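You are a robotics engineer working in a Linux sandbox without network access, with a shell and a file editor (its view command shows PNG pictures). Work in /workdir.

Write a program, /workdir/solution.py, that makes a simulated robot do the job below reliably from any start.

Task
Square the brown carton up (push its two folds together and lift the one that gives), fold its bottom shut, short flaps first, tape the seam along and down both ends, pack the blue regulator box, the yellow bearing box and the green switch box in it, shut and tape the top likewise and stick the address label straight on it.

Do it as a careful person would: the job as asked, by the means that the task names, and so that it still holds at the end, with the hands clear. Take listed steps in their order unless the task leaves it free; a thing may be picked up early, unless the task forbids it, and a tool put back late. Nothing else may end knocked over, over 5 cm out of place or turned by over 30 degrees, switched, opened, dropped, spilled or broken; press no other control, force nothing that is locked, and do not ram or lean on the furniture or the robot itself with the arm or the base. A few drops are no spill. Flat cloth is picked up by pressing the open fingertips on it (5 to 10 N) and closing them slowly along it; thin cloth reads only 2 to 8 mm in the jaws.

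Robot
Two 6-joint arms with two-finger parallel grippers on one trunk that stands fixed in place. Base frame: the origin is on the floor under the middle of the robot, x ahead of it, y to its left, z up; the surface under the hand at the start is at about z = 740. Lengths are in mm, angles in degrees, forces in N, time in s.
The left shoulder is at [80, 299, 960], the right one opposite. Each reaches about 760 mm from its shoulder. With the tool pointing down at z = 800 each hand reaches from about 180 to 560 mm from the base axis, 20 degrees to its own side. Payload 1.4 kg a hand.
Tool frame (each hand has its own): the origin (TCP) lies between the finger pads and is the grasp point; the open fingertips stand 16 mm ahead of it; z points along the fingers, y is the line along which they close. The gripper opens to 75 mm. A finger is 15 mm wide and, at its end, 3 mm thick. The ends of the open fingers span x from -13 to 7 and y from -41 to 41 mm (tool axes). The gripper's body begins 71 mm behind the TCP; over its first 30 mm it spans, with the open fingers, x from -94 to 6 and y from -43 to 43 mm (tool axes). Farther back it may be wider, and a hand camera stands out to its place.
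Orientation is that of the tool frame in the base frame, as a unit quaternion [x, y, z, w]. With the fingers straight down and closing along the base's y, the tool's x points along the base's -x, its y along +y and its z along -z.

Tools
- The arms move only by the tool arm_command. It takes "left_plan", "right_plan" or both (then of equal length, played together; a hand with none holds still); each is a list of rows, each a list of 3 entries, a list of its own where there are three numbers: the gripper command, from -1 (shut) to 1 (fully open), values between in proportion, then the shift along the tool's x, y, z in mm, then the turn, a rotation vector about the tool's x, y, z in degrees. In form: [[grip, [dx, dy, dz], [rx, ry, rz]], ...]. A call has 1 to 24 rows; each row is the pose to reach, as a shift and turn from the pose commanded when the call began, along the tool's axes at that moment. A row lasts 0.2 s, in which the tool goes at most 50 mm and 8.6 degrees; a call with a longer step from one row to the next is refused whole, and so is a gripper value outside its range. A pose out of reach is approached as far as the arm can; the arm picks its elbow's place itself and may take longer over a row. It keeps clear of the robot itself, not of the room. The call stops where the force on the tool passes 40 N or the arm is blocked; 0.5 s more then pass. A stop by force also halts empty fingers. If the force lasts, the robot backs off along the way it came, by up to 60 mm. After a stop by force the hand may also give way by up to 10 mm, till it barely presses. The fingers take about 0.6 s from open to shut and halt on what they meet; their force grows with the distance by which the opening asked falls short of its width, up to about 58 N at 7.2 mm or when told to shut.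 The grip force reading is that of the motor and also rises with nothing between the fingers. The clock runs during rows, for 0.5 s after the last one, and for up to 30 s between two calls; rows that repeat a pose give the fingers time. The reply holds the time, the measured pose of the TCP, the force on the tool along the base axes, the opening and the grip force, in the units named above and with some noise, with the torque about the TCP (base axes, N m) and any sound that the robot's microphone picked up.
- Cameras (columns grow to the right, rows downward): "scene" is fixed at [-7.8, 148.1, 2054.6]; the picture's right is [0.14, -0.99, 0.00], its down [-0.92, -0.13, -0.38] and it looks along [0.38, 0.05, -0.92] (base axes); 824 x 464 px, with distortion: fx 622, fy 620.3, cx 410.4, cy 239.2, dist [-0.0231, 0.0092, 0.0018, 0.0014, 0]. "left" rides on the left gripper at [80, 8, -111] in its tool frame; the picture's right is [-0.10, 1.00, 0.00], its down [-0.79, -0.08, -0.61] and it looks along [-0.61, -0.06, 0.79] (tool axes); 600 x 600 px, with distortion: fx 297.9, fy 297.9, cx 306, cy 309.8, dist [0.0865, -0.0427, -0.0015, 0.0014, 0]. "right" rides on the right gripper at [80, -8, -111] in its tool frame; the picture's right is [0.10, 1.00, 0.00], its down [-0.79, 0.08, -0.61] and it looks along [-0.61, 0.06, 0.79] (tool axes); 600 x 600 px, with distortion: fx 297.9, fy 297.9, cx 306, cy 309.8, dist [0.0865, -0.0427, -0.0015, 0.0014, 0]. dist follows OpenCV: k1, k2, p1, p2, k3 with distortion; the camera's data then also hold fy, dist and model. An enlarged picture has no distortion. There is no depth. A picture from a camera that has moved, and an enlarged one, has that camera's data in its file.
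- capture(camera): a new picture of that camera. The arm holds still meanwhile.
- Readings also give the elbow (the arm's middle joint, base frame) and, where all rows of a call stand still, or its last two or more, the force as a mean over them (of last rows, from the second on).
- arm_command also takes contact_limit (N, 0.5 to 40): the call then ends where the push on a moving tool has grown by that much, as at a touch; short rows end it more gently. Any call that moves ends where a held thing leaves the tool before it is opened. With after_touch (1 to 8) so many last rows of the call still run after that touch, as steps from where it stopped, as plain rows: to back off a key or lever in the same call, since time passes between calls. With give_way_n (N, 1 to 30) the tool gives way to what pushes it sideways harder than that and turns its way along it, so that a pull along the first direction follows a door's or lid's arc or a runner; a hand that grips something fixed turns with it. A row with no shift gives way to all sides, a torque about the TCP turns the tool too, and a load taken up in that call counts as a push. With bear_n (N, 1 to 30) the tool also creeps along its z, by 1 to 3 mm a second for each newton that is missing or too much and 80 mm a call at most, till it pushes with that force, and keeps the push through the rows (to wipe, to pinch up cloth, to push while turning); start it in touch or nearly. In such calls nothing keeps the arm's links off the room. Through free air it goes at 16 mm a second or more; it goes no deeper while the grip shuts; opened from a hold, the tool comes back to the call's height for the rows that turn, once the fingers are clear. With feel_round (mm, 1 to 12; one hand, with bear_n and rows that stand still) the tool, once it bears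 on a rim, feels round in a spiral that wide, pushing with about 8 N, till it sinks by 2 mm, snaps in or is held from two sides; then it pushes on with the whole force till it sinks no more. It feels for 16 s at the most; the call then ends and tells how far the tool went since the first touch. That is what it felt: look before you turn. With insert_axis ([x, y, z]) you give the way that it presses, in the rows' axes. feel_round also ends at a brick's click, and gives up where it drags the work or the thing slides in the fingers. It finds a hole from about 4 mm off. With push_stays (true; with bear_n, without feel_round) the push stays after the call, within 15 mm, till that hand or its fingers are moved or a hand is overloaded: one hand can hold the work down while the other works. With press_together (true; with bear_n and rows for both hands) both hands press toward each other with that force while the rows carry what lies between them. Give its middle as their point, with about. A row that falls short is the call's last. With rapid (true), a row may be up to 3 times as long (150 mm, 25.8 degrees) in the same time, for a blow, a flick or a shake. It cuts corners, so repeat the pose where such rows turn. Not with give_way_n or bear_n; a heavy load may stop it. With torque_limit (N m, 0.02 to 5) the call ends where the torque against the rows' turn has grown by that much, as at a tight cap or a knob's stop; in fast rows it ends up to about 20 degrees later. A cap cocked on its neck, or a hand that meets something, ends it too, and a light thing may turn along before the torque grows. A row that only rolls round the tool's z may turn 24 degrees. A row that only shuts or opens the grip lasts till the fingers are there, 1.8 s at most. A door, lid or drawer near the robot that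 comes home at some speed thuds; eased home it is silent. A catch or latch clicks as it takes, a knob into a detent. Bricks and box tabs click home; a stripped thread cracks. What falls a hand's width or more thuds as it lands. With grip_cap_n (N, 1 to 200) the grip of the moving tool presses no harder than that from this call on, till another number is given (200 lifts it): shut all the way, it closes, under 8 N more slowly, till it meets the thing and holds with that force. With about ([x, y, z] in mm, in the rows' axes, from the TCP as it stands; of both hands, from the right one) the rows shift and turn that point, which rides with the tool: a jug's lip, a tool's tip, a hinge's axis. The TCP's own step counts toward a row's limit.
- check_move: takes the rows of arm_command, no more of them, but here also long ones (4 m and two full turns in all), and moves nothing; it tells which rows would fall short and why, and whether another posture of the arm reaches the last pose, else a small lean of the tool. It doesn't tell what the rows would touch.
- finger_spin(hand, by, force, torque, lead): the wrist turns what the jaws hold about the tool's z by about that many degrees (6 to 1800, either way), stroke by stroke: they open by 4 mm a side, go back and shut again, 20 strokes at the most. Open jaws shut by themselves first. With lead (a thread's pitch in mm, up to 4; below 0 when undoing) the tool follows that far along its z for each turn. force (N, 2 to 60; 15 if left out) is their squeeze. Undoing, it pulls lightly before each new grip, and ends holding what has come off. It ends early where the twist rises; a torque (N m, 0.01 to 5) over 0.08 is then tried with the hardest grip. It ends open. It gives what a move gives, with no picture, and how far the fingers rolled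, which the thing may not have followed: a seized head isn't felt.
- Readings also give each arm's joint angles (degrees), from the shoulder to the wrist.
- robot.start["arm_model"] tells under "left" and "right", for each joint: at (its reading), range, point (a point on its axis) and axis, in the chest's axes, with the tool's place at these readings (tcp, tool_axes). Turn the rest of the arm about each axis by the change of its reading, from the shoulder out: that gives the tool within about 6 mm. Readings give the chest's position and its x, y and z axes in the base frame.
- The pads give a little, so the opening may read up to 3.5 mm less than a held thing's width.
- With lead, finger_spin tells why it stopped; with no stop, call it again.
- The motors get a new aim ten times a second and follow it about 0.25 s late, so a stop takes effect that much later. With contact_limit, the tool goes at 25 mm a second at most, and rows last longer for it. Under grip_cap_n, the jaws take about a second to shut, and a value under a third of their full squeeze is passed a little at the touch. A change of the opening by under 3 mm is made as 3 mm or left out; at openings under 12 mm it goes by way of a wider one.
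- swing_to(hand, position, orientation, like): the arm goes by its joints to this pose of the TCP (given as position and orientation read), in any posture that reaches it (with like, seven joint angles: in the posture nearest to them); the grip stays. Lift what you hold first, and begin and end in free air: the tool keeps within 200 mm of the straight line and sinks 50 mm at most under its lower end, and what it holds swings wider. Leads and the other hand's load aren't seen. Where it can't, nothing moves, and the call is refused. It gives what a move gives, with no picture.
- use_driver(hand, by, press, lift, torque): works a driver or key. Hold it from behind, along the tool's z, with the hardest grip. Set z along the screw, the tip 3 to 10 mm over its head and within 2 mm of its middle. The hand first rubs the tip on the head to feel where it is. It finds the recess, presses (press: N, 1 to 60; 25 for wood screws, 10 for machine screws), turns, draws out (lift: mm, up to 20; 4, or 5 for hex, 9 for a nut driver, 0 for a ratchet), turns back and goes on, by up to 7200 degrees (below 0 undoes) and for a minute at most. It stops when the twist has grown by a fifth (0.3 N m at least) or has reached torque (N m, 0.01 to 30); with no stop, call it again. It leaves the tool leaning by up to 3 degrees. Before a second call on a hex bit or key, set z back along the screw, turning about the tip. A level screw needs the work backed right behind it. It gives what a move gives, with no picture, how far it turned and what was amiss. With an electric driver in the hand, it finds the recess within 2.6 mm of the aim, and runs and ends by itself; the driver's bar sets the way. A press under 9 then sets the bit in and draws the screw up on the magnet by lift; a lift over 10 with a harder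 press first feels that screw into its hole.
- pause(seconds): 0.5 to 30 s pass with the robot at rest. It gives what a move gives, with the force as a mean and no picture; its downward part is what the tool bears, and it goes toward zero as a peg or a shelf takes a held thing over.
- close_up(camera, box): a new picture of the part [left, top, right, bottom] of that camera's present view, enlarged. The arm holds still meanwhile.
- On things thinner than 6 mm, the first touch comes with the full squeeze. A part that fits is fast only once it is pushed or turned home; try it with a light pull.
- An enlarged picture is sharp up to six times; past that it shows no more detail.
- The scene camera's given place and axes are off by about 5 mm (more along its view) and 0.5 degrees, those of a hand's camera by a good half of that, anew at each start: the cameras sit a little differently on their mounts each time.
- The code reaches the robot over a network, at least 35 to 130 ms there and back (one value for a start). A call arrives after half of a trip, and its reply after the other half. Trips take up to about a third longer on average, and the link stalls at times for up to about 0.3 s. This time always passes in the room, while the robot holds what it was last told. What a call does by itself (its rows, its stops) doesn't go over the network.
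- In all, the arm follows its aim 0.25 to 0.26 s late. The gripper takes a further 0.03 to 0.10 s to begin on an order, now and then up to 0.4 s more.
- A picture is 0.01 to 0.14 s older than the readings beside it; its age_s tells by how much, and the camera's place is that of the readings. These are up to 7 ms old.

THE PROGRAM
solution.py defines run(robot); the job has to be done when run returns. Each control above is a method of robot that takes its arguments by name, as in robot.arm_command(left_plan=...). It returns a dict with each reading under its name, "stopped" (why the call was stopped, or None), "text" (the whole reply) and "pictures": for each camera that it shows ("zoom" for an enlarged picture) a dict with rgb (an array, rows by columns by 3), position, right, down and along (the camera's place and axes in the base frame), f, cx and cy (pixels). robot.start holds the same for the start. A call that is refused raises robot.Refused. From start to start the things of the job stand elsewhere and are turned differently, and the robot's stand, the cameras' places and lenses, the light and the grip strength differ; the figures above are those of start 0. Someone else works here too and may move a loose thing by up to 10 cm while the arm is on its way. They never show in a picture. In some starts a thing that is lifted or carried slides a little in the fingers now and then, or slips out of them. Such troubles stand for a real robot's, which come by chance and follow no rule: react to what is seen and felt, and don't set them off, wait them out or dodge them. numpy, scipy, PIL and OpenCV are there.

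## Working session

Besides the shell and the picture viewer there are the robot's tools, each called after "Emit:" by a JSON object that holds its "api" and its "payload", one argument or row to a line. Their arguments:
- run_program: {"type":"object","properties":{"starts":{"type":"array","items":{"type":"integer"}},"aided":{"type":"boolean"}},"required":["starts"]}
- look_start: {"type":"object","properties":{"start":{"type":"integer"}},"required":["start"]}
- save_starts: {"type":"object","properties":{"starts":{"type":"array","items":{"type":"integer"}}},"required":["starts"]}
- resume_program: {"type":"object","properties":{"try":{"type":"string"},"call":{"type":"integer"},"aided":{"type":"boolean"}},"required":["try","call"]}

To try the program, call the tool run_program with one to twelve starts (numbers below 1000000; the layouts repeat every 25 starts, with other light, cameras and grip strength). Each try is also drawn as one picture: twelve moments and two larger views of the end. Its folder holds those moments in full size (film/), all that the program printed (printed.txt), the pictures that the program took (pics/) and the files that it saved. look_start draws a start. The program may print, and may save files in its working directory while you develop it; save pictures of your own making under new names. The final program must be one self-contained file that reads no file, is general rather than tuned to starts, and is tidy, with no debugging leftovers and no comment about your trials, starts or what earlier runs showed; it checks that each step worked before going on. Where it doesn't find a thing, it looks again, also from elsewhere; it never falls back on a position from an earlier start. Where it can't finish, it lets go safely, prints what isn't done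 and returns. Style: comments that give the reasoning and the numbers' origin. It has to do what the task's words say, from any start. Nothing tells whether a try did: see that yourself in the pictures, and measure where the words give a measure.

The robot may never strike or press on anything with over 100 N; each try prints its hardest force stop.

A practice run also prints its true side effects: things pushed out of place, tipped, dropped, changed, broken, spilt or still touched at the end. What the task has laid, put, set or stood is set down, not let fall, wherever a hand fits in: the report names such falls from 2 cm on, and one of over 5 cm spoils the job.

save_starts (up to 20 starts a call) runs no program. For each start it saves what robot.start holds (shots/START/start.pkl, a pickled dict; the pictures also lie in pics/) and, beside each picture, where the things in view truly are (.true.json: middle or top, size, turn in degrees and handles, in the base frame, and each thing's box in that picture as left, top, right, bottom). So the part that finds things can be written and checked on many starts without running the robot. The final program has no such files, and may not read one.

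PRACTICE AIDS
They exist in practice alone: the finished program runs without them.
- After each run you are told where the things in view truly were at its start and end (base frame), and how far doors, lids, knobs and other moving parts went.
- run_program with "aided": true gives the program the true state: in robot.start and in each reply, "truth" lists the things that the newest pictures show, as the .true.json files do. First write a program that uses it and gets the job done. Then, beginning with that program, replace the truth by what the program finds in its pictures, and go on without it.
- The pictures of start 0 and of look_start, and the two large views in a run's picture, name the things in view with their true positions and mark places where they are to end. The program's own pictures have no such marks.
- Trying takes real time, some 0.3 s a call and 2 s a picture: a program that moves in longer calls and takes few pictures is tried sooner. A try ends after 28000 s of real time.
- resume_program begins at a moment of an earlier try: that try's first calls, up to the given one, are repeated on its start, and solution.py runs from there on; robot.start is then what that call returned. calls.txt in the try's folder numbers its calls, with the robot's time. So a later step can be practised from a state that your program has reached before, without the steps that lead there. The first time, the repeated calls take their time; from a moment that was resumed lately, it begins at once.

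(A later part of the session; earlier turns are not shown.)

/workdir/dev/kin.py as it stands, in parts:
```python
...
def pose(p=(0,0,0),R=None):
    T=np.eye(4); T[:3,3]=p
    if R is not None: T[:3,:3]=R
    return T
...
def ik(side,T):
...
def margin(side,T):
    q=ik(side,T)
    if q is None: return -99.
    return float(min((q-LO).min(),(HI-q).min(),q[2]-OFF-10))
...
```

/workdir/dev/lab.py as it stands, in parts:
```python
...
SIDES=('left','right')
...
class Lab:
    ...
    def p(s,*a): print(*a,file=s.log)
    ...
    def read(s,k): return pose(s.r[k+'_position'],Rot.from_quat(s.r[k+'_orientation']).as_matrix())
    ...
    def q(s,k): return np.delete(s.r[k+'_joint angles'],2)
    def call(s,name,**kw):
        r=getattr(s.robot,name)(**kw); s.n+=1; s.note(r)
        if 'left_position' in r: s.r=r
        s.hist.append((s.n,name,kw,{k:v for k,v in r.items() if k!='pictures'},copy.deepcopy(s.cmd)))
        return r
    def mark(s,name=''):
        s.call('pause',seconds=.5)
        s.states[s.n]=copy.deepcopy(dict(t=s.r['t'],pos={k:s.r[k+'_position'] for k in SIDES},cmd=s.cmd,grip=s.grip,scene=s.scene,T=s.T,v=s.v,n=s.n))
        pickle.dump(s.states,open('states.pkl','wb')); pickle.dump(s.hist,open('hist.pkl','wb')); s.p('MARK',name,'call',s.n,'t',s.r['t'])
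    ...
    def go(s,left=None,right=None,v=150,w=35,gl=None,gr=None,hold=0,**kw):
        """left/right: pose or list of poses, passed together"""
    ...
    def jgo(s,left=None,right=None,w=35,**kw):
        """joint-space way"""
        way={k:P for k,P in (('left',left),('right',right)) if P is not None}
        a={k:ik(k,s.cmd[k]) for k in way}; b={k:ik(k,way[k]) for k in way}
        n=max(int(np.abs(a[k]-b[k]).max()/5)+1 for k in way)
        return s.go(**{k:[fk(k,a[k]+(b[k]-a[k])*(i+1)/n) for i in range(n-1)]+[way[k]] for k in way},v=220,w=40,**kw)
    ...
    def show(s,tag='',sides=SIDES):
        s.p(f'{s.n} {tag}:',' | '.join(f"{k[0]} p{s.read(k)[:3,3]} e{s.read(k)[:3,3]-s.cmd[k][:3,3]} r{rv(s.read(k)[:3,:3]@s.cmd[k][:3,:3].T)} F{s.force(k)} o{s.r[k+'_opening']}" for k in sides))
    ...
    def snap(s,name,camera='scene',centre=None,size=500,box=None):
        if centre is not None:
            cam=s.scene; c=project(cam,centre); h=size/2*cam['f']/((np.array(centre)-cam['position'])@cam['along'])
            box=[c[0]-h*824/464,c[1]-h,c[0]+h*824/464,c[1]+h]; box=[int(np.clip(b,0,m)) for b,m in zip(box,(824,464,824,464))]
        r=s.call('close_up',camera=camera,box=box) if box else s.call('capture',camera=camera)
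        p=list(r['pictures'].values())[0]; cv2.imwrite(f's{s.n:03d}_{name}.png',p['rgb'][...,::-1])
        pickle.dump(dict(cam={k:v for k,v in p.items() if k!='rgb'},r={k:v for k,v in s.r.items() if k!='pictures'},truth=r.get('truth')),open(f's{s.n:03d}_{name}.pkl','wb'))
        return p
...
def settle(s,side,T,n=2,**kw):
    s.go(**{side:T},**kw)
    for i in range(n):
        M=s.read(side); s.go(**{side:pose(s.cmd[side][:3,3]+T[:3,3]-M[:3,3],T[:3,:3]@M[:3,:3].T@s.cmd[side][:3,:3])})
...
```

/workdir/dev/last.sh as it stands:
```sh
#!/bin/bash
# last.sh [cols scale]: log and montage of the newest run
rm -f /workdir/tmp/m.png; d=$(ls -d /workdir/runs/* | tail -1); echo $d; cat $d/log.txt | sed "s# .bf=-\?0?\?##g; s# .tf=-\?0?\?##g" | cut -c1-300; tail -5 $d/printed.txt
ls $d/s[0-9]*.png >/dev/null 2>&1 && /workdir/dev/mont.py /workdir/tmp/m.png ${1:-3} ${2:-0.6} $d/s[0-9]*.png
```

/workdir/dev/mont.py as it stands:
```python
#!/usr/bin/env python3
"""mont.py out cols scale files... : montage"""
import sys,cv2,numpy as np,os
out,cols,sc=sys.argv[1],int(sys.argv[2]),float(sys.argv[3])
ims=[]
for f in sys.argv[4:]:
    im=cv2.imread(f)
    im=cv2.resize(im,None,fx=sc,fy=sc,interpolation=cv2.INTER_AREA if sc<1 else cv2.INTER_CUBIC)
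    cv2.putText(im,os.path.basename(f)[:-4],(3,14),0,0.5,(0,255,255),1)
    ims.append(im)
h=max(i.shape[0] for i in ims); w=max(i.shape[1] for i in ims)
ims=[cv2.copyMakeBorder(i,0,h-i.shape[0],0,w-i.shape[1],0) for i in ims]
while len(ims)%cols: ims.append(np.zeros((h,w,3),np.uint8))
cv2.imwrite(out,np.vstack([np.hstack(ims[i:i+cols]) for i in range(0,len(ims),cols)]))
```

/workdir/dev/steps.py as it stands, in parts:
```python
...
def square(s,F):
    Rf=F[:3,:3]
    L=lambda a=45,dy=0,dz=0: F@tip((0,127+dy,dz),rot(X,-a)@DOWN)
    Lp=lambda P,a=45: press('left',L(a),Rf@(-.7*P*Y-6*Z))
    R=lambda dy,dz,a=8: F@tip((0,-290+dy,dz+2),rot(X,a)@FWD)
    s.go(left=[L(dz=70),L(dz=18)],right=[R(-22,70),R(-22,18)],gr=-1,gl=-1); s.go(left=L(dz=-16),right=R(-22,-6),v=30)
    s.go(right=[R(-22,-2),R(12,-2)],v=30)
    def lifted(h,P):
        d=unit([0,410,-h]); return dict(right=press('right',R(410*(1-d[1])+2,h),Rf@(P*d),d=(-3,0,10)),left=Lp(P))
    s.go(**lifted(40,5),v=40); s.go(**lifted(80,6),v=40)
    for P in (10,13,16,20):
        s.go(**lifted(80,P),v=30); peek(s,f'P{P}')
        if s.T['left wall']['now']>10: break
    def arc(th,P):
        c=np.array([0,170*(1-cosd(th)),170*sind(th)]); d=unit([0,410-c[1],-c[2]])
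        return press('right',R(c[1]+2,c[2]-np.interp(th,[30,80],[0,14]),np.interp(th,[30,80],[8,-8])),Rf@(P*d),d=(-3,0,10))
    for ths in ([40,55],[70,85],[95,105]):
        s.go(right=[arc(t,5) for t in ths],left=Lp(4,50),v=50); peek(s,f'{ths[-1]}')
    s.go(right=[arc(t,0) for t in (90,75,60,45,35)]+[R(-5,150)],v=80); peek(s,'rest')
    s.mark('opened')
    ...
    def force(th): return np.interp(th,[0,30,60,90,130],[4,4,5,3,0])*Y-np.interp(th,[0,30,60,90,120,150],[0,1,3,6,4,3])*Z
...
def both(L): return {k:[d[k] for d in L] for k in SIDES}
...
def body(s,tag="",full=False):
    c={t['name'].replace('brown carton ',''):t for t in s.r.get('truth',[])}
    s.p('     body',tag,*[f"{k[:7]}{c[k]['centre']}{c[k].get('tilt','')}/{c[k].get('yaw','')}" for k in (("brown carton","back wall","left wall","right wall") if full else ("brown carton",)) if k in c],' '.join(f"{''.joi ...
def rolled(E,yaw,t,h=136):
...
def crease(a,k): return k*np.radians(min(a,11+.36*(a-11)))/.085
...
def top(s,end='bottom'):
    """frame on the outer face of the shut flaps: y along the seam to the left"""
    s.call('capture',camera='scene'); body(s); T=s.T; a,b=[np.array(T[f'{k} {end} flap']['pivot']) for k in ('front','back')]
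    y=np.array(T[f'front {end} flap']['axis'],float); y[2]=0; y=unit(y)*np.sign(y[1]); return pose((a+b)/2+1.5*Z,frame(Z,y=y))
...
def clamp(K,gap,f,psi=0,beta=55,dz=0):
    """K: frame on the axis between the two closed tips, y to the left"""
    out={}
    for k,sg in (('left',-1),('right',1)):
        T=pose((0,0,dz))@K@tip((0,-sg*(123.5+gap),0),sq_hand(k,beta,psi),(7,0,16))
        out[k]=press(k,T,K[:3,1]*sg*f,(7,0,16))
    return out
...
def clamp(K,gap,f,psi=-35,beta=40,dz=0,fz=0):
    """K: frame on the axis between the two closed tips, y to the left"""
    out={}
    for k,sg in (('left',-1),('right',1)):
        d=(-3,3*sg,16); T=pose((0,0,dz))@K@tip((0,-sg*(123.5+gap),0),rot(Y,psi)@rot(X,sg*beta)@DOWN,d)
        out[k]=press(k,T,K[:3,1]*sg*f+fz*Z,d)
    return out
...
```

```bash
cd /workdir; dev/last.sh 3 0.6
```

```text
/workdir/runs/050_start0
resumed from /workdir/runs/047_start0/states.pkl 172
     body  brown c[336.0, -68.0, 876.0]90/-73.0 bbf=90 fbf=90 lbf=90 rbf=90 ftf=1 bw=90 lw=90 rw=90
174 near: r p[ 484.6 -260.4 1054.6] e[ -6.6   0.1 -31.4] r[0.8 6.9 0.1] F[-0.6 -0.7  0.7] o21.7
      roller [   4.3 -160.6  -52.9  -11.8   -5.1   -0.3]
175 touch: r p[ 480.  -238.1 1051.1] e[  6.6 -27.9 -26.9] r[-5.7  2.8 -6. ] F[ 5.  -5.5 -3.5] o21.7
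      roller [   6.7 -139.2  -56.9  -11.4   -5.1   -0.1]
   !! 176 heard: rip, rip
176 up: r p[ 469.9 -214.7 1131.1] e[ -1.6  -0.  -43.8] r[-0.6  7.5  0.3] F[ 1.2  0.4 -6.7] o21.7
      roller [ -1.9 -98.   29.7 -16.9  -5.6  -4.6]
   !! 177 heard: rip, rip
178 over: r p[ 427.1  -88.1 1130.8] e[-2.3 -2.3 16.8] r[ 2.7 -2.8 -0.3] F[-1.9 -3.4 -0.6] o21.7
      roller [ -3.6 -35.3  11.6   5.6  -3.9   0.2]
     body  brown c[335.0, -68.0, 876.0]90/-73.0 bbf=90 fbf=90 lbf=91 rbf=91 ftf=1 bw=90 lw=90 rw=90
   !! 182 heard: rip, rip
182 end: r p[ 388.4   41.8 1130.4] e[-2.1 -1.2 15.9] r[ 3.3 -1.9 -0.3] F[-1.1 -5.  -1. ] o21.7
      roller [-3.1 99.1 11.1  5.9 -3.8  0.1]
MARK end call 183 t 311.2
   !! 184 heard: rip
184 edge: r p[ 374.6   77.4 1110.6] e[ -7.2  -0.8 -29.3] r[-4.1  2.4  1.2] F[-0.4 -2.  -6.7] o21.7
      roller [-14.8 130.3  -8.7   7.9  -1.2  -1.2]
   !! 185 heard: snap
185 cut: r p[ 375.9   78.9 1106.9] e[ -5.8  -2.  -18.4] r[-3.9  2.   0.8] F[ 0.1 -0.3 -1.6] o21.7
      roller [ -7.6 136.  -12.4   6.5  -2.8  -0.7]
186 cut: r p[ 375.    79.3 1103. ] e[-5.4  0.2  3. ] r[ 0.9 -0.   0.7] F[0.1 1.2 1.6] o21.7
      roller [ -9.  136.8 -16.3   6.5  -2.6  -0.8]
187 cut: r p[ 375.    79.4 1101.7] e[-3.3  3.7 26.5] r[ 5.6 -2.1  0.4] F[0.4 2.  4.1] o21.7
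      roller [ -9.5 137.  -17.6   6.4  -2.5  -0.8]
188 off: r p[ 424.6  -67.3 1195.1] e[ -1.6   4.8 -36.1] r[-4.6  5.2  0.6] F[3.6 5.1 0.3] o21.7
      roller [ 3.3  3.6 77.8 -0.  -4.9 -0.4]
     body  brown c[336.0, -81.0, 876.0]90/-72.0 bbf=90 fbf=90 lbf=90 rbf=90 ftf=1 bw=90 lw=90 rw=90
MARK stroke1 call 195 t 332.8
     body  brown c[336.0, -81.0, 876.0]90/-72.0 bbf=90 fbf=90 rbf=90 ftf=1 bw=90 lw=90 rw=90
199 clamped: l p[362.7  69.4 917.7] e[-14.9  16.3 -12.4] r[ 3.9  3.3 -0.4] F[-0.5  3.3 -0.1] o0.0 | r p[ 444.6 -177.6  914.8] e[ 5.1 -8.9 -2.4] r[-1.7 -1.1 -1. ] F[ 4.9 -3.   1.1] o0.0
200 slid: l p[506.6  79.5 908.2] e[ 8.8 14.9 -4.9] r[ 3.1 -2.4  0.9] F[-6.9  2.2  0.1] o0.0 | r p[303.8 -83.2 918.9] e[-18.1 -13.7 -15.4] r[-3.8  4.   1.3] F[ 0.  -1.6  0.1] o0.0
     body  brown c[359.0, 51.0, 876.0]90/-141.0 bbf=90 fbf=90 lbf=90 rbf=90 ftf=1 bw=90 lw=90 rw=90
[[  0.6   0.8   0.  413. ]
 [ -0.8   0.6   0.  -17. ]
 [  0.   -0.    1.  928.5]
 [  0.    0.    0.    1. ]]
206 clamped: l p[344.   55.3 919.6] e[-18.3  15.8 -14. ] r[ 3.9  4.2 -0.8] F[-3.7  3.9 -2.5] o0.0 | r p[457.3 -95.4 911.9] e[ 8.6 -7.9 -2.2] r[-1.6 -2.  -1. ] F[ 2.2 -2.2 -1.1] o0.0
207 slid: l p[477.7  60.6 907.9] e[ 9.4 15.3 -5. ] r[ 3.3 -2.4  1.5] F[-5.3  3.6  0.6] o0.0 | r p[334.6 -65.6 917.4] e[-16.5 -16.4 -17. ] r[-4.6  3.6  0.8] F[ 2.1 -1.  -0.7] o0.0
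     body  brown c[477.0, 42.0, 876.0]90/133.0 bbf=90 fbf=90 lbf=90 rbf=90 bw=90 lw=90 rw=90
[[  0.7  -0.7   0.  413.5]
 [  0.7   0.7   0.  -17.5]
 [ -0.    0.    1.  928.5]
 [  0.    0.    0.    1. ]]
MARK turned call 211 t 362.9
218 grip: r p[ 412.  -423.3  764.3] e[8.3 3.2 6.5] r[ 0.3 -1.6  0.9] F[-0.8  0.9  3.4] o22.0
     body  brown c[477.0, 41.0, 876.0]90/133.0 bbf=90 fbf=90 lbf=90 rbf=90 btf=1 bw=90 rw=90
gun true-read [ -6.   -8.4 -12.6]
MARK ready call 223 t 387.2
224 near: r p[ 572.  -179.4 1055.1] e[ -6.   -0.5 -25.2] r[-0.4  5.5 -0. ] F[ 4.  -1.4 -2.1] o21.7
      roller [   3.2 -164.5  -52.9  -10.3   -4.9   -0.6]
225 touch: r p[ 557.5 -163.1 1044.6] e[ 19.3 -26.  -17. ] r[-4.5 -2.8 -5.9] F[ 3.7 -4.5 -5.4] o21.7
      roller [   2.6 -139.7  -62.3  -11.2   -4.3   -0.1]
   !! 226 heard: rip
226 up: r p[ 539.9 -145.1 1118.8] e[  0.9  -4.  -38.9] r[-1.2  6.  -0.8] F[-1.  -0.6 -8.4] o21.7
      roller [ -7.4 -97.3  19.5 -17.2  -3.1  -3.8]
   !! 227 heard: snap, rip, rip
227 over: r p[ 447.3  -47.5 1130.7] e[ 2.   0.5 14.9] r[ 1.8 -1.7 -0.4] F[3.3 0.8 2.2] o21.7
      roller [  0.5 -33.1  12.8   5.4  -3.6   0.4]
     body  brown c[476.0, 41.0, 876.0]90/133.0 bbf=90 fbf=90 lbf=90 rbf=90 bw=90 lw=90 rw=90
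   !! 231 heard: rip, rip, rip
231 end: r p[ 348.8   48.  1131.8] e[-2.8 -1.2 18.9] r[ 3.1 -2.1 -0. ] F[-1.6 -2.8 -0.7] o21.7
      roller [ -3.  101.4  13.8   5.9  -4.2  -0.1]
MARK end call 232 t 410.0
   !! 233 heard: snap
233 edge: r p[ 321.    72.8 1110.5] e[ -8.6  -4.8 -32.7] r[-5.   3.   0.7] F[-1.3 -3.8 -4.2] o21.7
      roller [-18.8 135.7  -7.1   6.7  -0.4  -0.7]
234 cut: r p[ 321.    76.4 1105.1] e[ -7.8  -3.8 -25.3] r[-4.4  2.9  0.7] F[0.3 0.7 0.6] o21.7
      roller [ -8.9 141.7 -12.8   5.7  -2.6  -0.6]
235 cut: r p[ 320.5   76.7 1103. ] e[-6.5 -0.4  3.3] r[0.7 0.4 0.8] F[-0.6 -2.   1.6] o21.7
      roller [ -9.5 142.2 -14.8   5.7  -2.5  -0.9]
236 cut: r p[ 319.3   77.3 1101.5] e[-4.7  5.6 31.7] r[ 5.9 -2.2  0.7] F[-0.3 -0.9  6.7] o21.7
      roller [-10.2 143.5 -16.3   5.7  -2.4  -0.9]
237 off: r p[ 431.3  -35.3 1193.4] e[ -4.1   1.4 -41.6] r[-3.8  6.5  0.2] F[-2.3 -0.5 -5.4] o21.7
      roller [ 2.   0.8 77.   0.8 -4.9 -0.3]
     body  brown c[478.0, 39.0, 876.0]90/134.0 bbf=90 fbf=90 lbf=90 rbf=90 bw=90 lw=90 rw=90
     body  brown c[478.0, 39.0, 876.0]90/134.0 bbf=90 lbf=90 rbf=90 btf=1 bw=90 lw=90 rw=90
MARK stroke2 call 245 t 431.7
248 clamped: l p[316.5  72.5 920.6] e[-19.6  15.4 -13.3] r[ 3.8  4.4 -1.1] F[-4.   4.1 -2.1] o0.0 | r p[ 489.3 -120.1  910.3] e[ 8.9 -7.5 -3.2] r[-1.5 -2.1 -0.6] F[-2.2 -1.  -1.2] o0.0
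249 slid: l p[390.5 121.  913.8] e[-14.1  13.3  -9.8] r[3.5 3.2 0.4] F[-3.6  2.6  2.2] o0.0 | r p[ 403.5 -137.6  917.7] e[-0.8 -9.5 -5.3] r[-1.7  0.6 -0.7] F[ 2.9 -1.8 -1.6] o0.0
     body  brown c[496.0, -6.0, 876.0]90/94.0 bbf=90 fbf=90 lbf=90 rbf=90 btf=1 bw=90 lw=90 rw=90
[[  1.   -0.1   0.  409. ]
 [  0.1   1.    0.  -11. ]
 [ -0.    0.    1.  928.5]
 [  0.    0.    0.    1. ]]
MARK taped call 253 t 444.5
```

View /workdir/tmp/m.png

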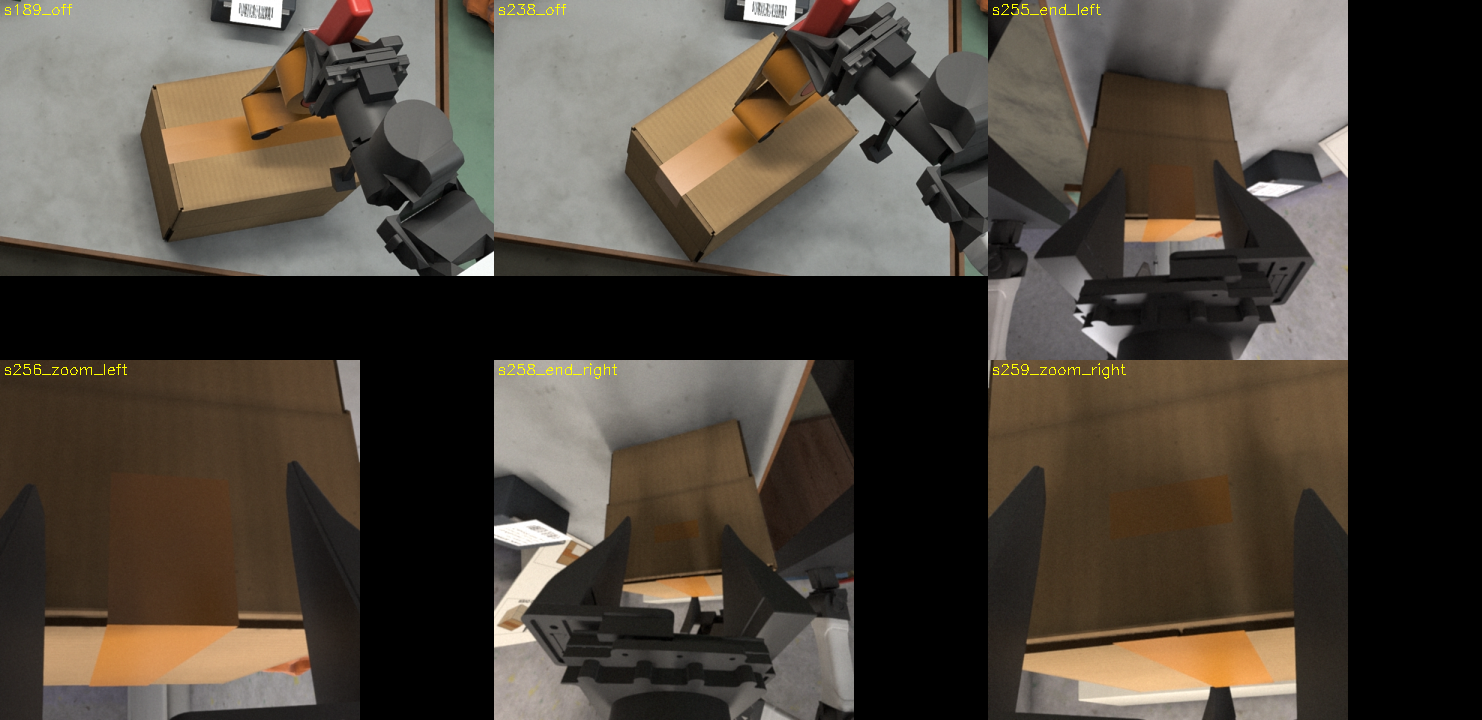

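```bash
cd /workdir
cat >> dev/steps.py <<'E'
def tiltinfo(s,tag):
    s.show(tag); s.call('capture',camera='scene'); c={t['name'].replace('brown carton ',''):t for t in s.r.get('truth',[])}
    s.p('      ',*[f"{k[:9]}{np.array(c[k]['centre'])}" for k in ('brown carton','back wall','left wall','left top flap','left bottom flap') if k in c],' '.join(f"{''.join(w[0] for w in k.split())}={t['now']:.0f}" for k,t in sorted(c.items()) if 'now' in t and 'top' in k))
def flip(s,S,f=5,beta=40):
    B=pose(np.r_[S[:2,3],740],S[:3,:3])
    def c(x,z,gap=0,f=f,w=0,psi=-35,dz=0): return clamp(B@pose((x,0,z)),gap,f,psi=psi,beta=beta,dz=dz,fz=w)
    s.jgo(**c(-62,105,30,0,dz=120),gl=-1,gr=-1); s.go(**c(-62,105,20,0))
    for k in SIDES: settle(s,k,c(-62,105,8,0)[k],1)
    s.go(**both([c(-62,105,0,0),c(-62,105)]),v=50); tiltinfo(s,'clamped')
    for x,z,w in ((-62,150,.5),(-62,185,.8),(-62,200,.9)):
        s.go(**c(x,z,w=w),v=60); tiltinfo(s,f'z{z}')
    s.snap('hang',centre=at(B,(0,0,100)),size=420)
    for x,z,w in ((-62,170,0),(-20,165,-.5),(20,150,-.5),(50,120,-.5),(62,83,0)):
        s.go(**c(x,z,w=w),v=60); tiltinfo(s,f'x{x}')
    s.snap('down',centre=at(B,(0,0,100)),size=420)
    s.go(**c(62,83,25,0),v=80); s.go(**c(62,83,40,0,dz=130))
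E
cat > solution.py <<'E'
import sys; sys.path.insert(0,'/workdir/dev')
from steps import *
def run(robot):
    s=Lab(robot); S=top(s)
    flip(s,S); tiltinfo(s,'end'); s.mark('flipped')
E
cat > dev/t_k.py <<'E'
from steps import *
B=pose((409,-11,740),rot(Z,4))
for psi in (-50,-35,-20):
  for x,z,gap,dz in ((-62,105,30,120),(-62,105,0,0),(-62,200,0,0),(20,150,0,0),(62,83,0,0),(62,83,40,130)):
    c=clamp(B@pose((x,0,z)),gap,5 if gap==0 else 0,psi=psi,beta=40,dz=dz); print(psi,x,z,[round(margin(k,c[k])) for k in SIDES],end=' | ')
  print()
E
cd dev; python t_k.py
```

```text
-50 -62 105 [27, 34] | -50 -62 105 [11, 17] | -50 -62 200 [24, 29] | -50 20 150 [32, 39] | -50 62 83 [38, 46] | -50 62 83 [47, 46] | 
-35 -62 105 [39, 47] | -35 -62 105 [22, 30] | -35 -62 200 [36, 43] | -35 20 150 [45, 46] | -35 62 83 [50, 46] | -35 62 83 [53, 46] | 
-20 -62 105 [51, 41] | -20 -62 105 [35, 44] | -20 -62 200 [48, 46] | -20 20 150 [51, 45] | -20 62 83 [50, 45] | -20 62 83 [48, 35] | 
```

Emit:
{"api": "resume_program", "payload": {
  "try": "050_start0",
  "call": 253,
  "aided": true
}}

```text
start 0: the program ran to its end; ended at 468 s after 31 calls; force stops 0; side effects: none; picture: runs/051_start0/film.png
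truly, at the start (base frame, mm): blue regulator box middle [582.0, 418.0, 760.0], turned 102.0 degrees; brown carton inside top [410.0, 175.0, 828.0], turned -90.0 degrees; yellow bearing box middle [358.0, 490.0, 755.0], turned -133.0 degrees; green switch box middle [677.0, 339.0, 757.0], turned 87.0 degrees; address label middle [690.0, -60.0, 815.0], turned -90.0 degrees; brown carton back bottom flap middle [361.0, 5.0, 752.0], turned to 0.0 degrees (shut 90.0, open 0.0); brown carton back wall middle [455.0, 5.0, 752.0], turned to 178.0 degrees (shut 90.0, open 0.0); brown carton left bottom flap middle [365.0, 210.0, 749.0], turned to 0.0 degrees (shut 90.0, open 0.0); brown carton front bottom flap middle [361.0, 175.0, 742.0], turned to 0.0 degrees (shut 90.0, open 0.0); brown carton left wall middle [455.0, 210.0, 749.0], turned to 2.0 degrees (shut 90.0, open 0.0); brown carton back top flap middle [549.0, 5.0, 752.0], turned to 0.0 degrees (shut 90.0, open 0.0); red tape gun middle [499.0, -246.0, 769.0], turned 10.0 degrees; brown carton left top flap middle [545.0, 210.0, 749.0], turned to 0.0 degrees (shut 90.0, open 0.0); brown carton front top flap middle [549.0, 175.0, 742.0], turned to 0.0 degrees (shut 90.0, open 0.0)
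truly, at the end (base frame, mm): brown carton middle [295.0, 7.0, 792.0], turned 63.0 degrees; blue regulator box middle [582.0, 418.0, 760.0], turned 102.0 degrees; brown carton inside top [373.0, -33.0, 748.0], turned 63.0 degrees; yellow bearing box middle [358.0, 490.0, 755.0], turned -133.0 degrees; green switch box middle [677.0, 339.0, 757.0], turned 87.0 degrees; address label middle [690.0, -60.0, 815.0], turned -90.0 degrees; brown carton right top flap middle [428.0, 75.0, 882.0], turned to 1.2 degrees (shut 90.0, open 0.0); brown carton back top flap middle [449.0, -72.0, 886.0], turned to 1.4 degrees (shut 90.0, open 0.0); brown carton left top flap middle [317.0, -141.0, 882.0], turned to -0.0 degrees (shut 90.0, open 0.0); brown carton right wall middle [429.0, 75.0, 792.0], turned to 89.7 degrees (shut 90.0, open 0.0); brown carton back wall middle [450.0, -72.0, 792.0], turned to 90.3 degrees (shut 90.0, open 0.0); brown carton left wall middle [317.0, -141.0, 792.0], turned to 89.7 degrees (shut 90.0, open 0.0); brown carton front top flap middle [296.0, 6.0, 886.0], turned to 0.3 degrees (shut 90.0, open 0.0); brown carton right bottom flap middle [409.0, 37.0, 746.0], turned to 89.9 degrees (shut 90.0, open 0.0); brown carton back bottom flap middle [412.0, -53.0, 742.0], turned to 90.1 degrees (shut 90.0, open 0.0); brown carton left bottom flap middle [337.0, -103.0, 746.0], turned to 89.9 degrees (shut 90.0, open 0.0)
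truly, parts that move: brown carton back bottom flap turns from 90 (shut) to 0 (open) degrees: 0 at the start, 0 to 90.4 on the way, 90.1 at the end; brown carton back wall turns from 90 (shut) to 0 (open) degrees: 178 at the start, 90.3 to 178 on the way, 90.3 at the end; brown carton left bottom flap turns from 90 (shut) to 0 (open) degrees: 0 at the start, 0 to 91.4 on the way, 89.9 at the end; brown carton front bottom flap turns from 90 (shut) to 0 (open) degrees: 0 at the start, 0 to 90.4 on the way, 90.2 at the end; brown carton left wall turns from 90 (shut) to 0 (open) degrees: 2 at the start, 2 to 89.7 on the way, 89.7 at the end; brown carton back top flap turns from 90 (shut) to 0 (open) degrees: 0 at the start, 0 to 1.6 on the way, 1.4 at the end; brown carton left top flap turns from 90 (shut) to 0 (open) degrees: 0 at the start, 0 to 0 on the way, -0 at the end; brown carton front top flap turns from 90 (shut) to 0 (open) degrees: 0 at the start, -0.2 to 1.4 on the way, 0.3 at the end
```

```bash
cd /workdir; dev/last.sh 2 0.7
```

```text
/workdir/runs/051_start0
resumed from /workdir/runs/050_start0/states.pkl 253
     body  brown c[496.0, -6.0, 876.0]90/94.0 bbf=90 fbf=90 lbf=90 rbf=90 bw=90 lw=90 rw=90
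261 clamped: l p[316.7 121.1 852.5] e[-13.1  15.3 -11.1] r[3.3 3.2 0.5] F[-0.3  2.4 -2.6] o0.0 | r p[ 341.3 -143.5  855.1] e[ 0.9 -6.4 -4.3] r[-1.6 -0.3 -0.8] F[ 0.  -4.  -0.9] o0.0
       brown car[495.  -5. 876.] back wall[322. -14. 876.] left wall[ 415. -131.  876.] left top [ 415. -131.  787.] left bott[413. -88. 923.] btf=1
263 z150: l p[318.2 121.  896.5] e[-12.2  16.  -14.3] r[3.6 3.6 0.6] F[-1.2  3.5 -4.1] o0.0 | r p[ 339.2 -144.1  898. ] e[-2.1 -7.8 -8.3] r[-2.   0.3 -1.1] F[ 1.1 -2.7 -4.5] o0.0
       brown car[496.  -6. 872.] back wall[329. -14. 919.] left wall[ 419. -131.  895.] left top [ 394. -133.  809.] left bott[429. -87. 940.] btf=1
265 z185: l p[323.  120.7 931.6] e[ -7.5  16.  -15.4] r[4.3 3.5 1.1] F[-0.2  3.1 -3.2] o0.0 | r p[ 340.5 -144.   933.6] e[-1.2 -8.1 -8.9] r[-2.3  0.4 -1.2] F[ 0.7 -2.4 -2.2] o0.0
       brown car[484.  -7. 852.] back wall[342. -13. 953.] left wall[ 419. -132.  903.] left top [ 367. -134.  829.] left bott[444. -87. 941.] btf=1
267 z200: l p[322.8 120.8 945.9] e[ -7.7  16.2 -16.5] r[4.5 3.9 1.2] F[ 1.3  4.4 -2.4] o0.0 | r p[ 340.  -144.3  948.4] e[-1.8 -8.5 -9.6] r[-2.5  0.8 -1.3] F[ 0.3 -3.3 -2.7] o0.0
       brown car[287. -13. 775.] back wall[365. -12. 929.] left wall[ 331. -134.  850.] left top [ 251. -139.  890.] left bott[371. -89. 829.] btf=1
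270 x-62: l p[321.7 111.7 929.2] e[-6.9  5.5  1.1] r[ 1.4  1.6 -0.7] F[0.3 1.1 2.5] o0.0 | r p[ 341.6 -137.6  931.6] e[ 1.6 -0.5  7.3] r[ 0.1 -1.3  0.3] F[ 0.2 -0.9  3. ] o0.0
       brown car[312. -28. 742.] back wall[312. -28. 915.] left wall[ 317. -150.  829.] left top [ 227. -154.  829.] left bott[ 362. -105.  828.] btf=1 rtf=1
272 x-20: l p[358.3 114.2 915.3] e[-9.7  5.7 -4.5] r[ 1.9  2.1 -0.7] F[-5.6 -1.  -1. ] o0.0 | r p[ 379.2 -129.1  929.7] e[-0.9  4.7 12.7] r[ 1.9 -2.2  1.2] F[-3.1  0.   3.2] o0.0
       brown car[314. -28. 747.] back wall[331. -26. 920.] left wall[ 328. -149.  833.] left top [ 239. -153.  842.] left bott[ 373. -103.  828.] btf=1 rtf=1
274 x20: l p[394.9 114.2 897.6] e[-12.2   4.8  -6.7] r[ 1.8  2.5 -0.2] F[-2.3  0.3  1. ] o0.0 | r p[ 426.1 -123.3  919.9] e[ 6.7  6.3 18.1] r[ 1.9 -3.9  1.1] F[-4.7 -0.7  2.8] o0.0
       brown car[317. -27. 760.] back wall[379. -24. 922.] left wall[ 354. -147.  841.] left top [ 270. -151.  873.] left bott[ 395. -102.  824.] btf=1 rtf=1
276 x50: l p[422.5 115.1 865.2] e[-14.    5.2  -8.9] r[ 1.7  2.6 -0.5] F[-4.7 -0.4  0.3] o0.0 | r p[ 447.5 -124.1  874.9] e[-1.4  2.3  3.2] r[ 0.4 -0.9  0.4] F[-3.7 -0.8  0.1] o0.0
       brown car[297.   3. 792.] back wall[456. -66. 803.] left wall[ 328. -143.  798.] left top [ 323. -141.  887.] left bott[ 347. -104.  751.] btf=2 rtf=1
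278 x62: l p[435.6 115.  832.3] e[-14.6   5.9  -7.5] r[ 2.   2.7 -0.6] F[-3.7 -0.2  1. ] o0.0 | r p[ 456.9 -125.   839.5] e[-5.2 -0.8  2.4] r[-0.4  0.2  0.3] F[-4.6  0.1  2. ] o0.0
       brown car[295.   7. 792.] back wall[450. -72. 792.] left wall[ 317. -141.  792.] left top [ 317. -141.  882.] left bott[ 337. -103.  746.] btf=1 rtf=1
282 end: l p[445.1 169.9 949.5] e[ -6.9   1.9 -10.2] r[ 1.9  2.9 -0.5] F[-0.1 -0.5 -2.1] o0.0 | r p[ 469.8 -180.9  954.6] e[-3.3  2.7 -5.1] r[-0.4  0.7  0.3] F[-0.4 -0.1 -2.6] o0.0
       brown car[295.   7. 792.] back wall[450. -72. 792.] left wall[ 317. -141.  792.] left top [ 317. -141.  882.] left bott[ 337. -103.  746.] btf=1 rtf=1
MARK flipped call 284 t 467.8
```

View /workdir/tmp/m.png

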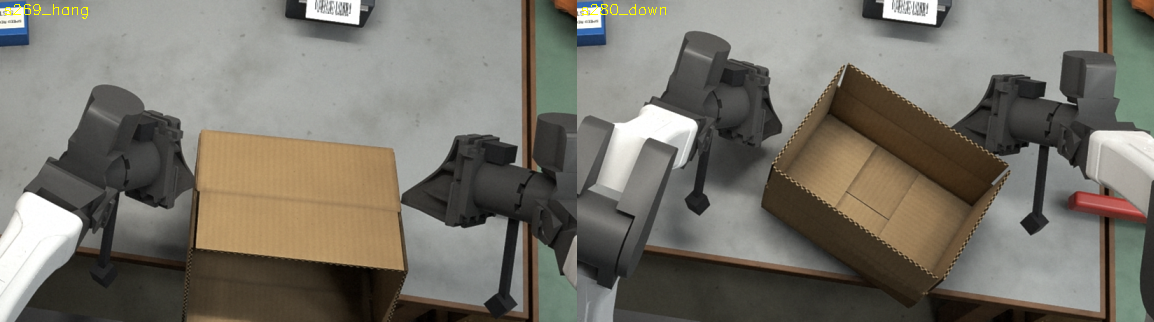

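```bash
cd /workdir; cat runs/051_start0/printed.txt | tail; ls runs/051_start0/ runs/051_start0/pics | head -60
```

```text
runs/051_start0/:
calls.txt
film
film.png
hist.pkl
log.txt
pics
printed.txt
s269_hang.pkl
s269_hang.png
s280_down.pkl
s280_down.png
solution.py
states.pkl

runs/051_start0/pics:
302_scene.json
302_scene.png
310_scene.json
310_scene.png
312_scene.json
312_scene.png
314_scene.json
314_scene.png
316_scene.json
316_scene.png
317_zoom.json
317_zoom.png
319_scene.json
319_scene.png
321_scene.json
321_scene.png
323_scene.json
323_scene.png
325_scene.json
325_scene.png
327_scene.json
327_scene.png
328_zoom.json
328_zoom.png
331_scene.json
331_scene.png
```

```bash
cd /workdir
cat > dev/t_fric.py <<'E'
from lab import *
import sys
rows={k:[] for k in SIDES}
for f in sorted(glob.glob('/workdir/runs/*_start0/hist.pkl')):
    H=pickle.load(open(f,'rb')); prev=None
    for i,(n,name,kw,r,cmd0) in enumerate(H):
        if name!='arm_command' or i+1>=len(H) or r['stopped']: continue
        for k in SIDES:
            if k+'_plan' not in kw or 'bear_n' in kw: continue
            P=[cmd0[k]]+[cmd0[k]@pose(x[1],Rot.from_rotvec(np.radians(x[2])).as_matrix()) for x in kw[k+'_plan']]
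            Q=[ik(k,T) for T in P]
            if any(q is None for q in Q): continue
            Q=np.array(Q); q=np.delete(r[k+'_joint angles'],2)
            T=P[-1]
            if T[2,3]<1000 or r[k+'_opening']>1 and r[k+'_opening']<70: continue
            # travel in the last direction of each joint
            run=np.zeros(6)
            for j in range(6):
                d=np.diff(Q[:,j])[::-1]; d=d[np.abs(d)>1e-3]
                if len(d):
                    m=np.argmax(np.sign(d)!=np.sign(d[0])) or len(d); run[j]=d[:m].sum()
            rows[k].append((f[14:17],n,Q[-1],q-Q[-1],run))
for k in SIDES:
    R=rows[k]; print(k,len(R)); E=np.array([r[3] for r in R]); D=np.array([r[4] for r in R])
    for j in range(6):
        for sg in (1,-1):
            m=sg*D[:,j]>7; e=E[m,j]
            if len(e): print('  J',j,sg,len(e),np.round(np.percentile(e,[5,25,50,75,95]),2).tolist())
E
cd dev; python t_fric.py
```

```text
left 51
  J 0 1 15 [-0.6, -0.37, -0.22, -0.14, 0.27]
  J 0 -1 19 [-0.1, 0.14, 0.36, 0.49, 1.23]
  J 1 1 8 [-11.79, -0.45, -0.36, 0.59, 0.64]
  J 1 -1 19 [-0.11, 0.15, 0.28, 0.51, 0.76]
  J 2 1 14 [-2.52, -0.45, -0.27, -0.11, -0.05]
  J 2 -1 13 [-3.07, -0.03, 0.47, 0.92, 5.41]
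  J 3 1 27 [-3.58, -0.97, -0.39, -0.02, 2.76]
  J 3 -1 9 [-0.31, 0.25, 0.28, 0.64, 0.91]
  J 4 1 11 [-0.64, -0.41, -0.27, -0.26, 0.08]
  J 4 -1 19 [-0.09, 0.18, 0.44, 0.58, 2.18]
  J 5 1 10 [-2.92, -0.46, -0.39, -0.2, 0.3]
  J 5 -1 21 [-0.39, 0.04, 0.38, 0.6, 0.89]
right 30
  J 0 1 7 [-0.4, -0.36, -0.35, -0.25, 0.1]
  J 0 -1 11 [0.0, 0.15, 0.3, 0.33, 2.18]
  J 1 1 9 [-6.23, -0.87, -0.77, -0.45, -0.16]
  J 1 -1 12 [0.08, 0.21, 0.45, 0.55, 0.78]
  J 2 1 10 [-0.61, -0.37, -0.29, -0.15, 0.02]
  J 2 -1 11 [-0.09, 0.38, 0.77, 0.99, 4.86]
  J 3 1 16 [-5.07, -1.95, -0.49, -0.09, 0.17]
  J 3 -1 11 [-0.44, 0.27, 0.5, 0.76, 0.98]
  J 4 1 9 [-0.42, -0.3, -0.2, 0.0, 0.38]
  J 4 -1 10 [0.21, 0.4, 0.51, 0.71, 10.87]
  J 5 1 8 [-0.69, -0.33, -0.14, -0.06, 0.33]
  J 5 -1 10 [-0.11, 0.13, 0.3, 0.4, 6.72]
```

```bash
cd /workdir; cat > solution.py <<'E'
import sys; sys.path.insert(0,'/workdir/dev')
from steps import *
def run(robot):
    s=Lab(robot); rng=np.random.default_rng(1); out=[]
    s.jgo(left=pose((330,300,1050),FWD),right=pose((330,-300,1050),FWD),gl=-1,gr=-1)
    for i in range(26):
        W={}
        for k,sg in (('left',1),('right',-1)):
            while True:
                T=pose((rng.uniform(300,520),sg*rng.uniform(200,330),rng.uniform(990,1080)),rot(Z,rng.uniform(-60,60))@rot(Y,rng.uniform(-65,5))@rot(X,-sg*rng.uniform(-20,55))@DOWN@rot(Z,rng.uniform(-70,70)))
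                if margin(k,T)>8: break
            W[k]=T
        a={k:s.q(k) for k in SIDES}
        if s.jgo(**W): continue
        b={k:s.q(k) for k in SIDES}
        if i%5==0: s.call('pause',seconds=2); s.p(*[np.round(s.q(k)-b[k],2).tolist() for k in SIDES])
        out.append({k:(a[k],ik(k,W[k]),b[k],s.read(k),s.force(k)) for k in SIDES})
    pickle.dump(out,open('sag.pkl','wb'))
E
```

```text
(no output)
```

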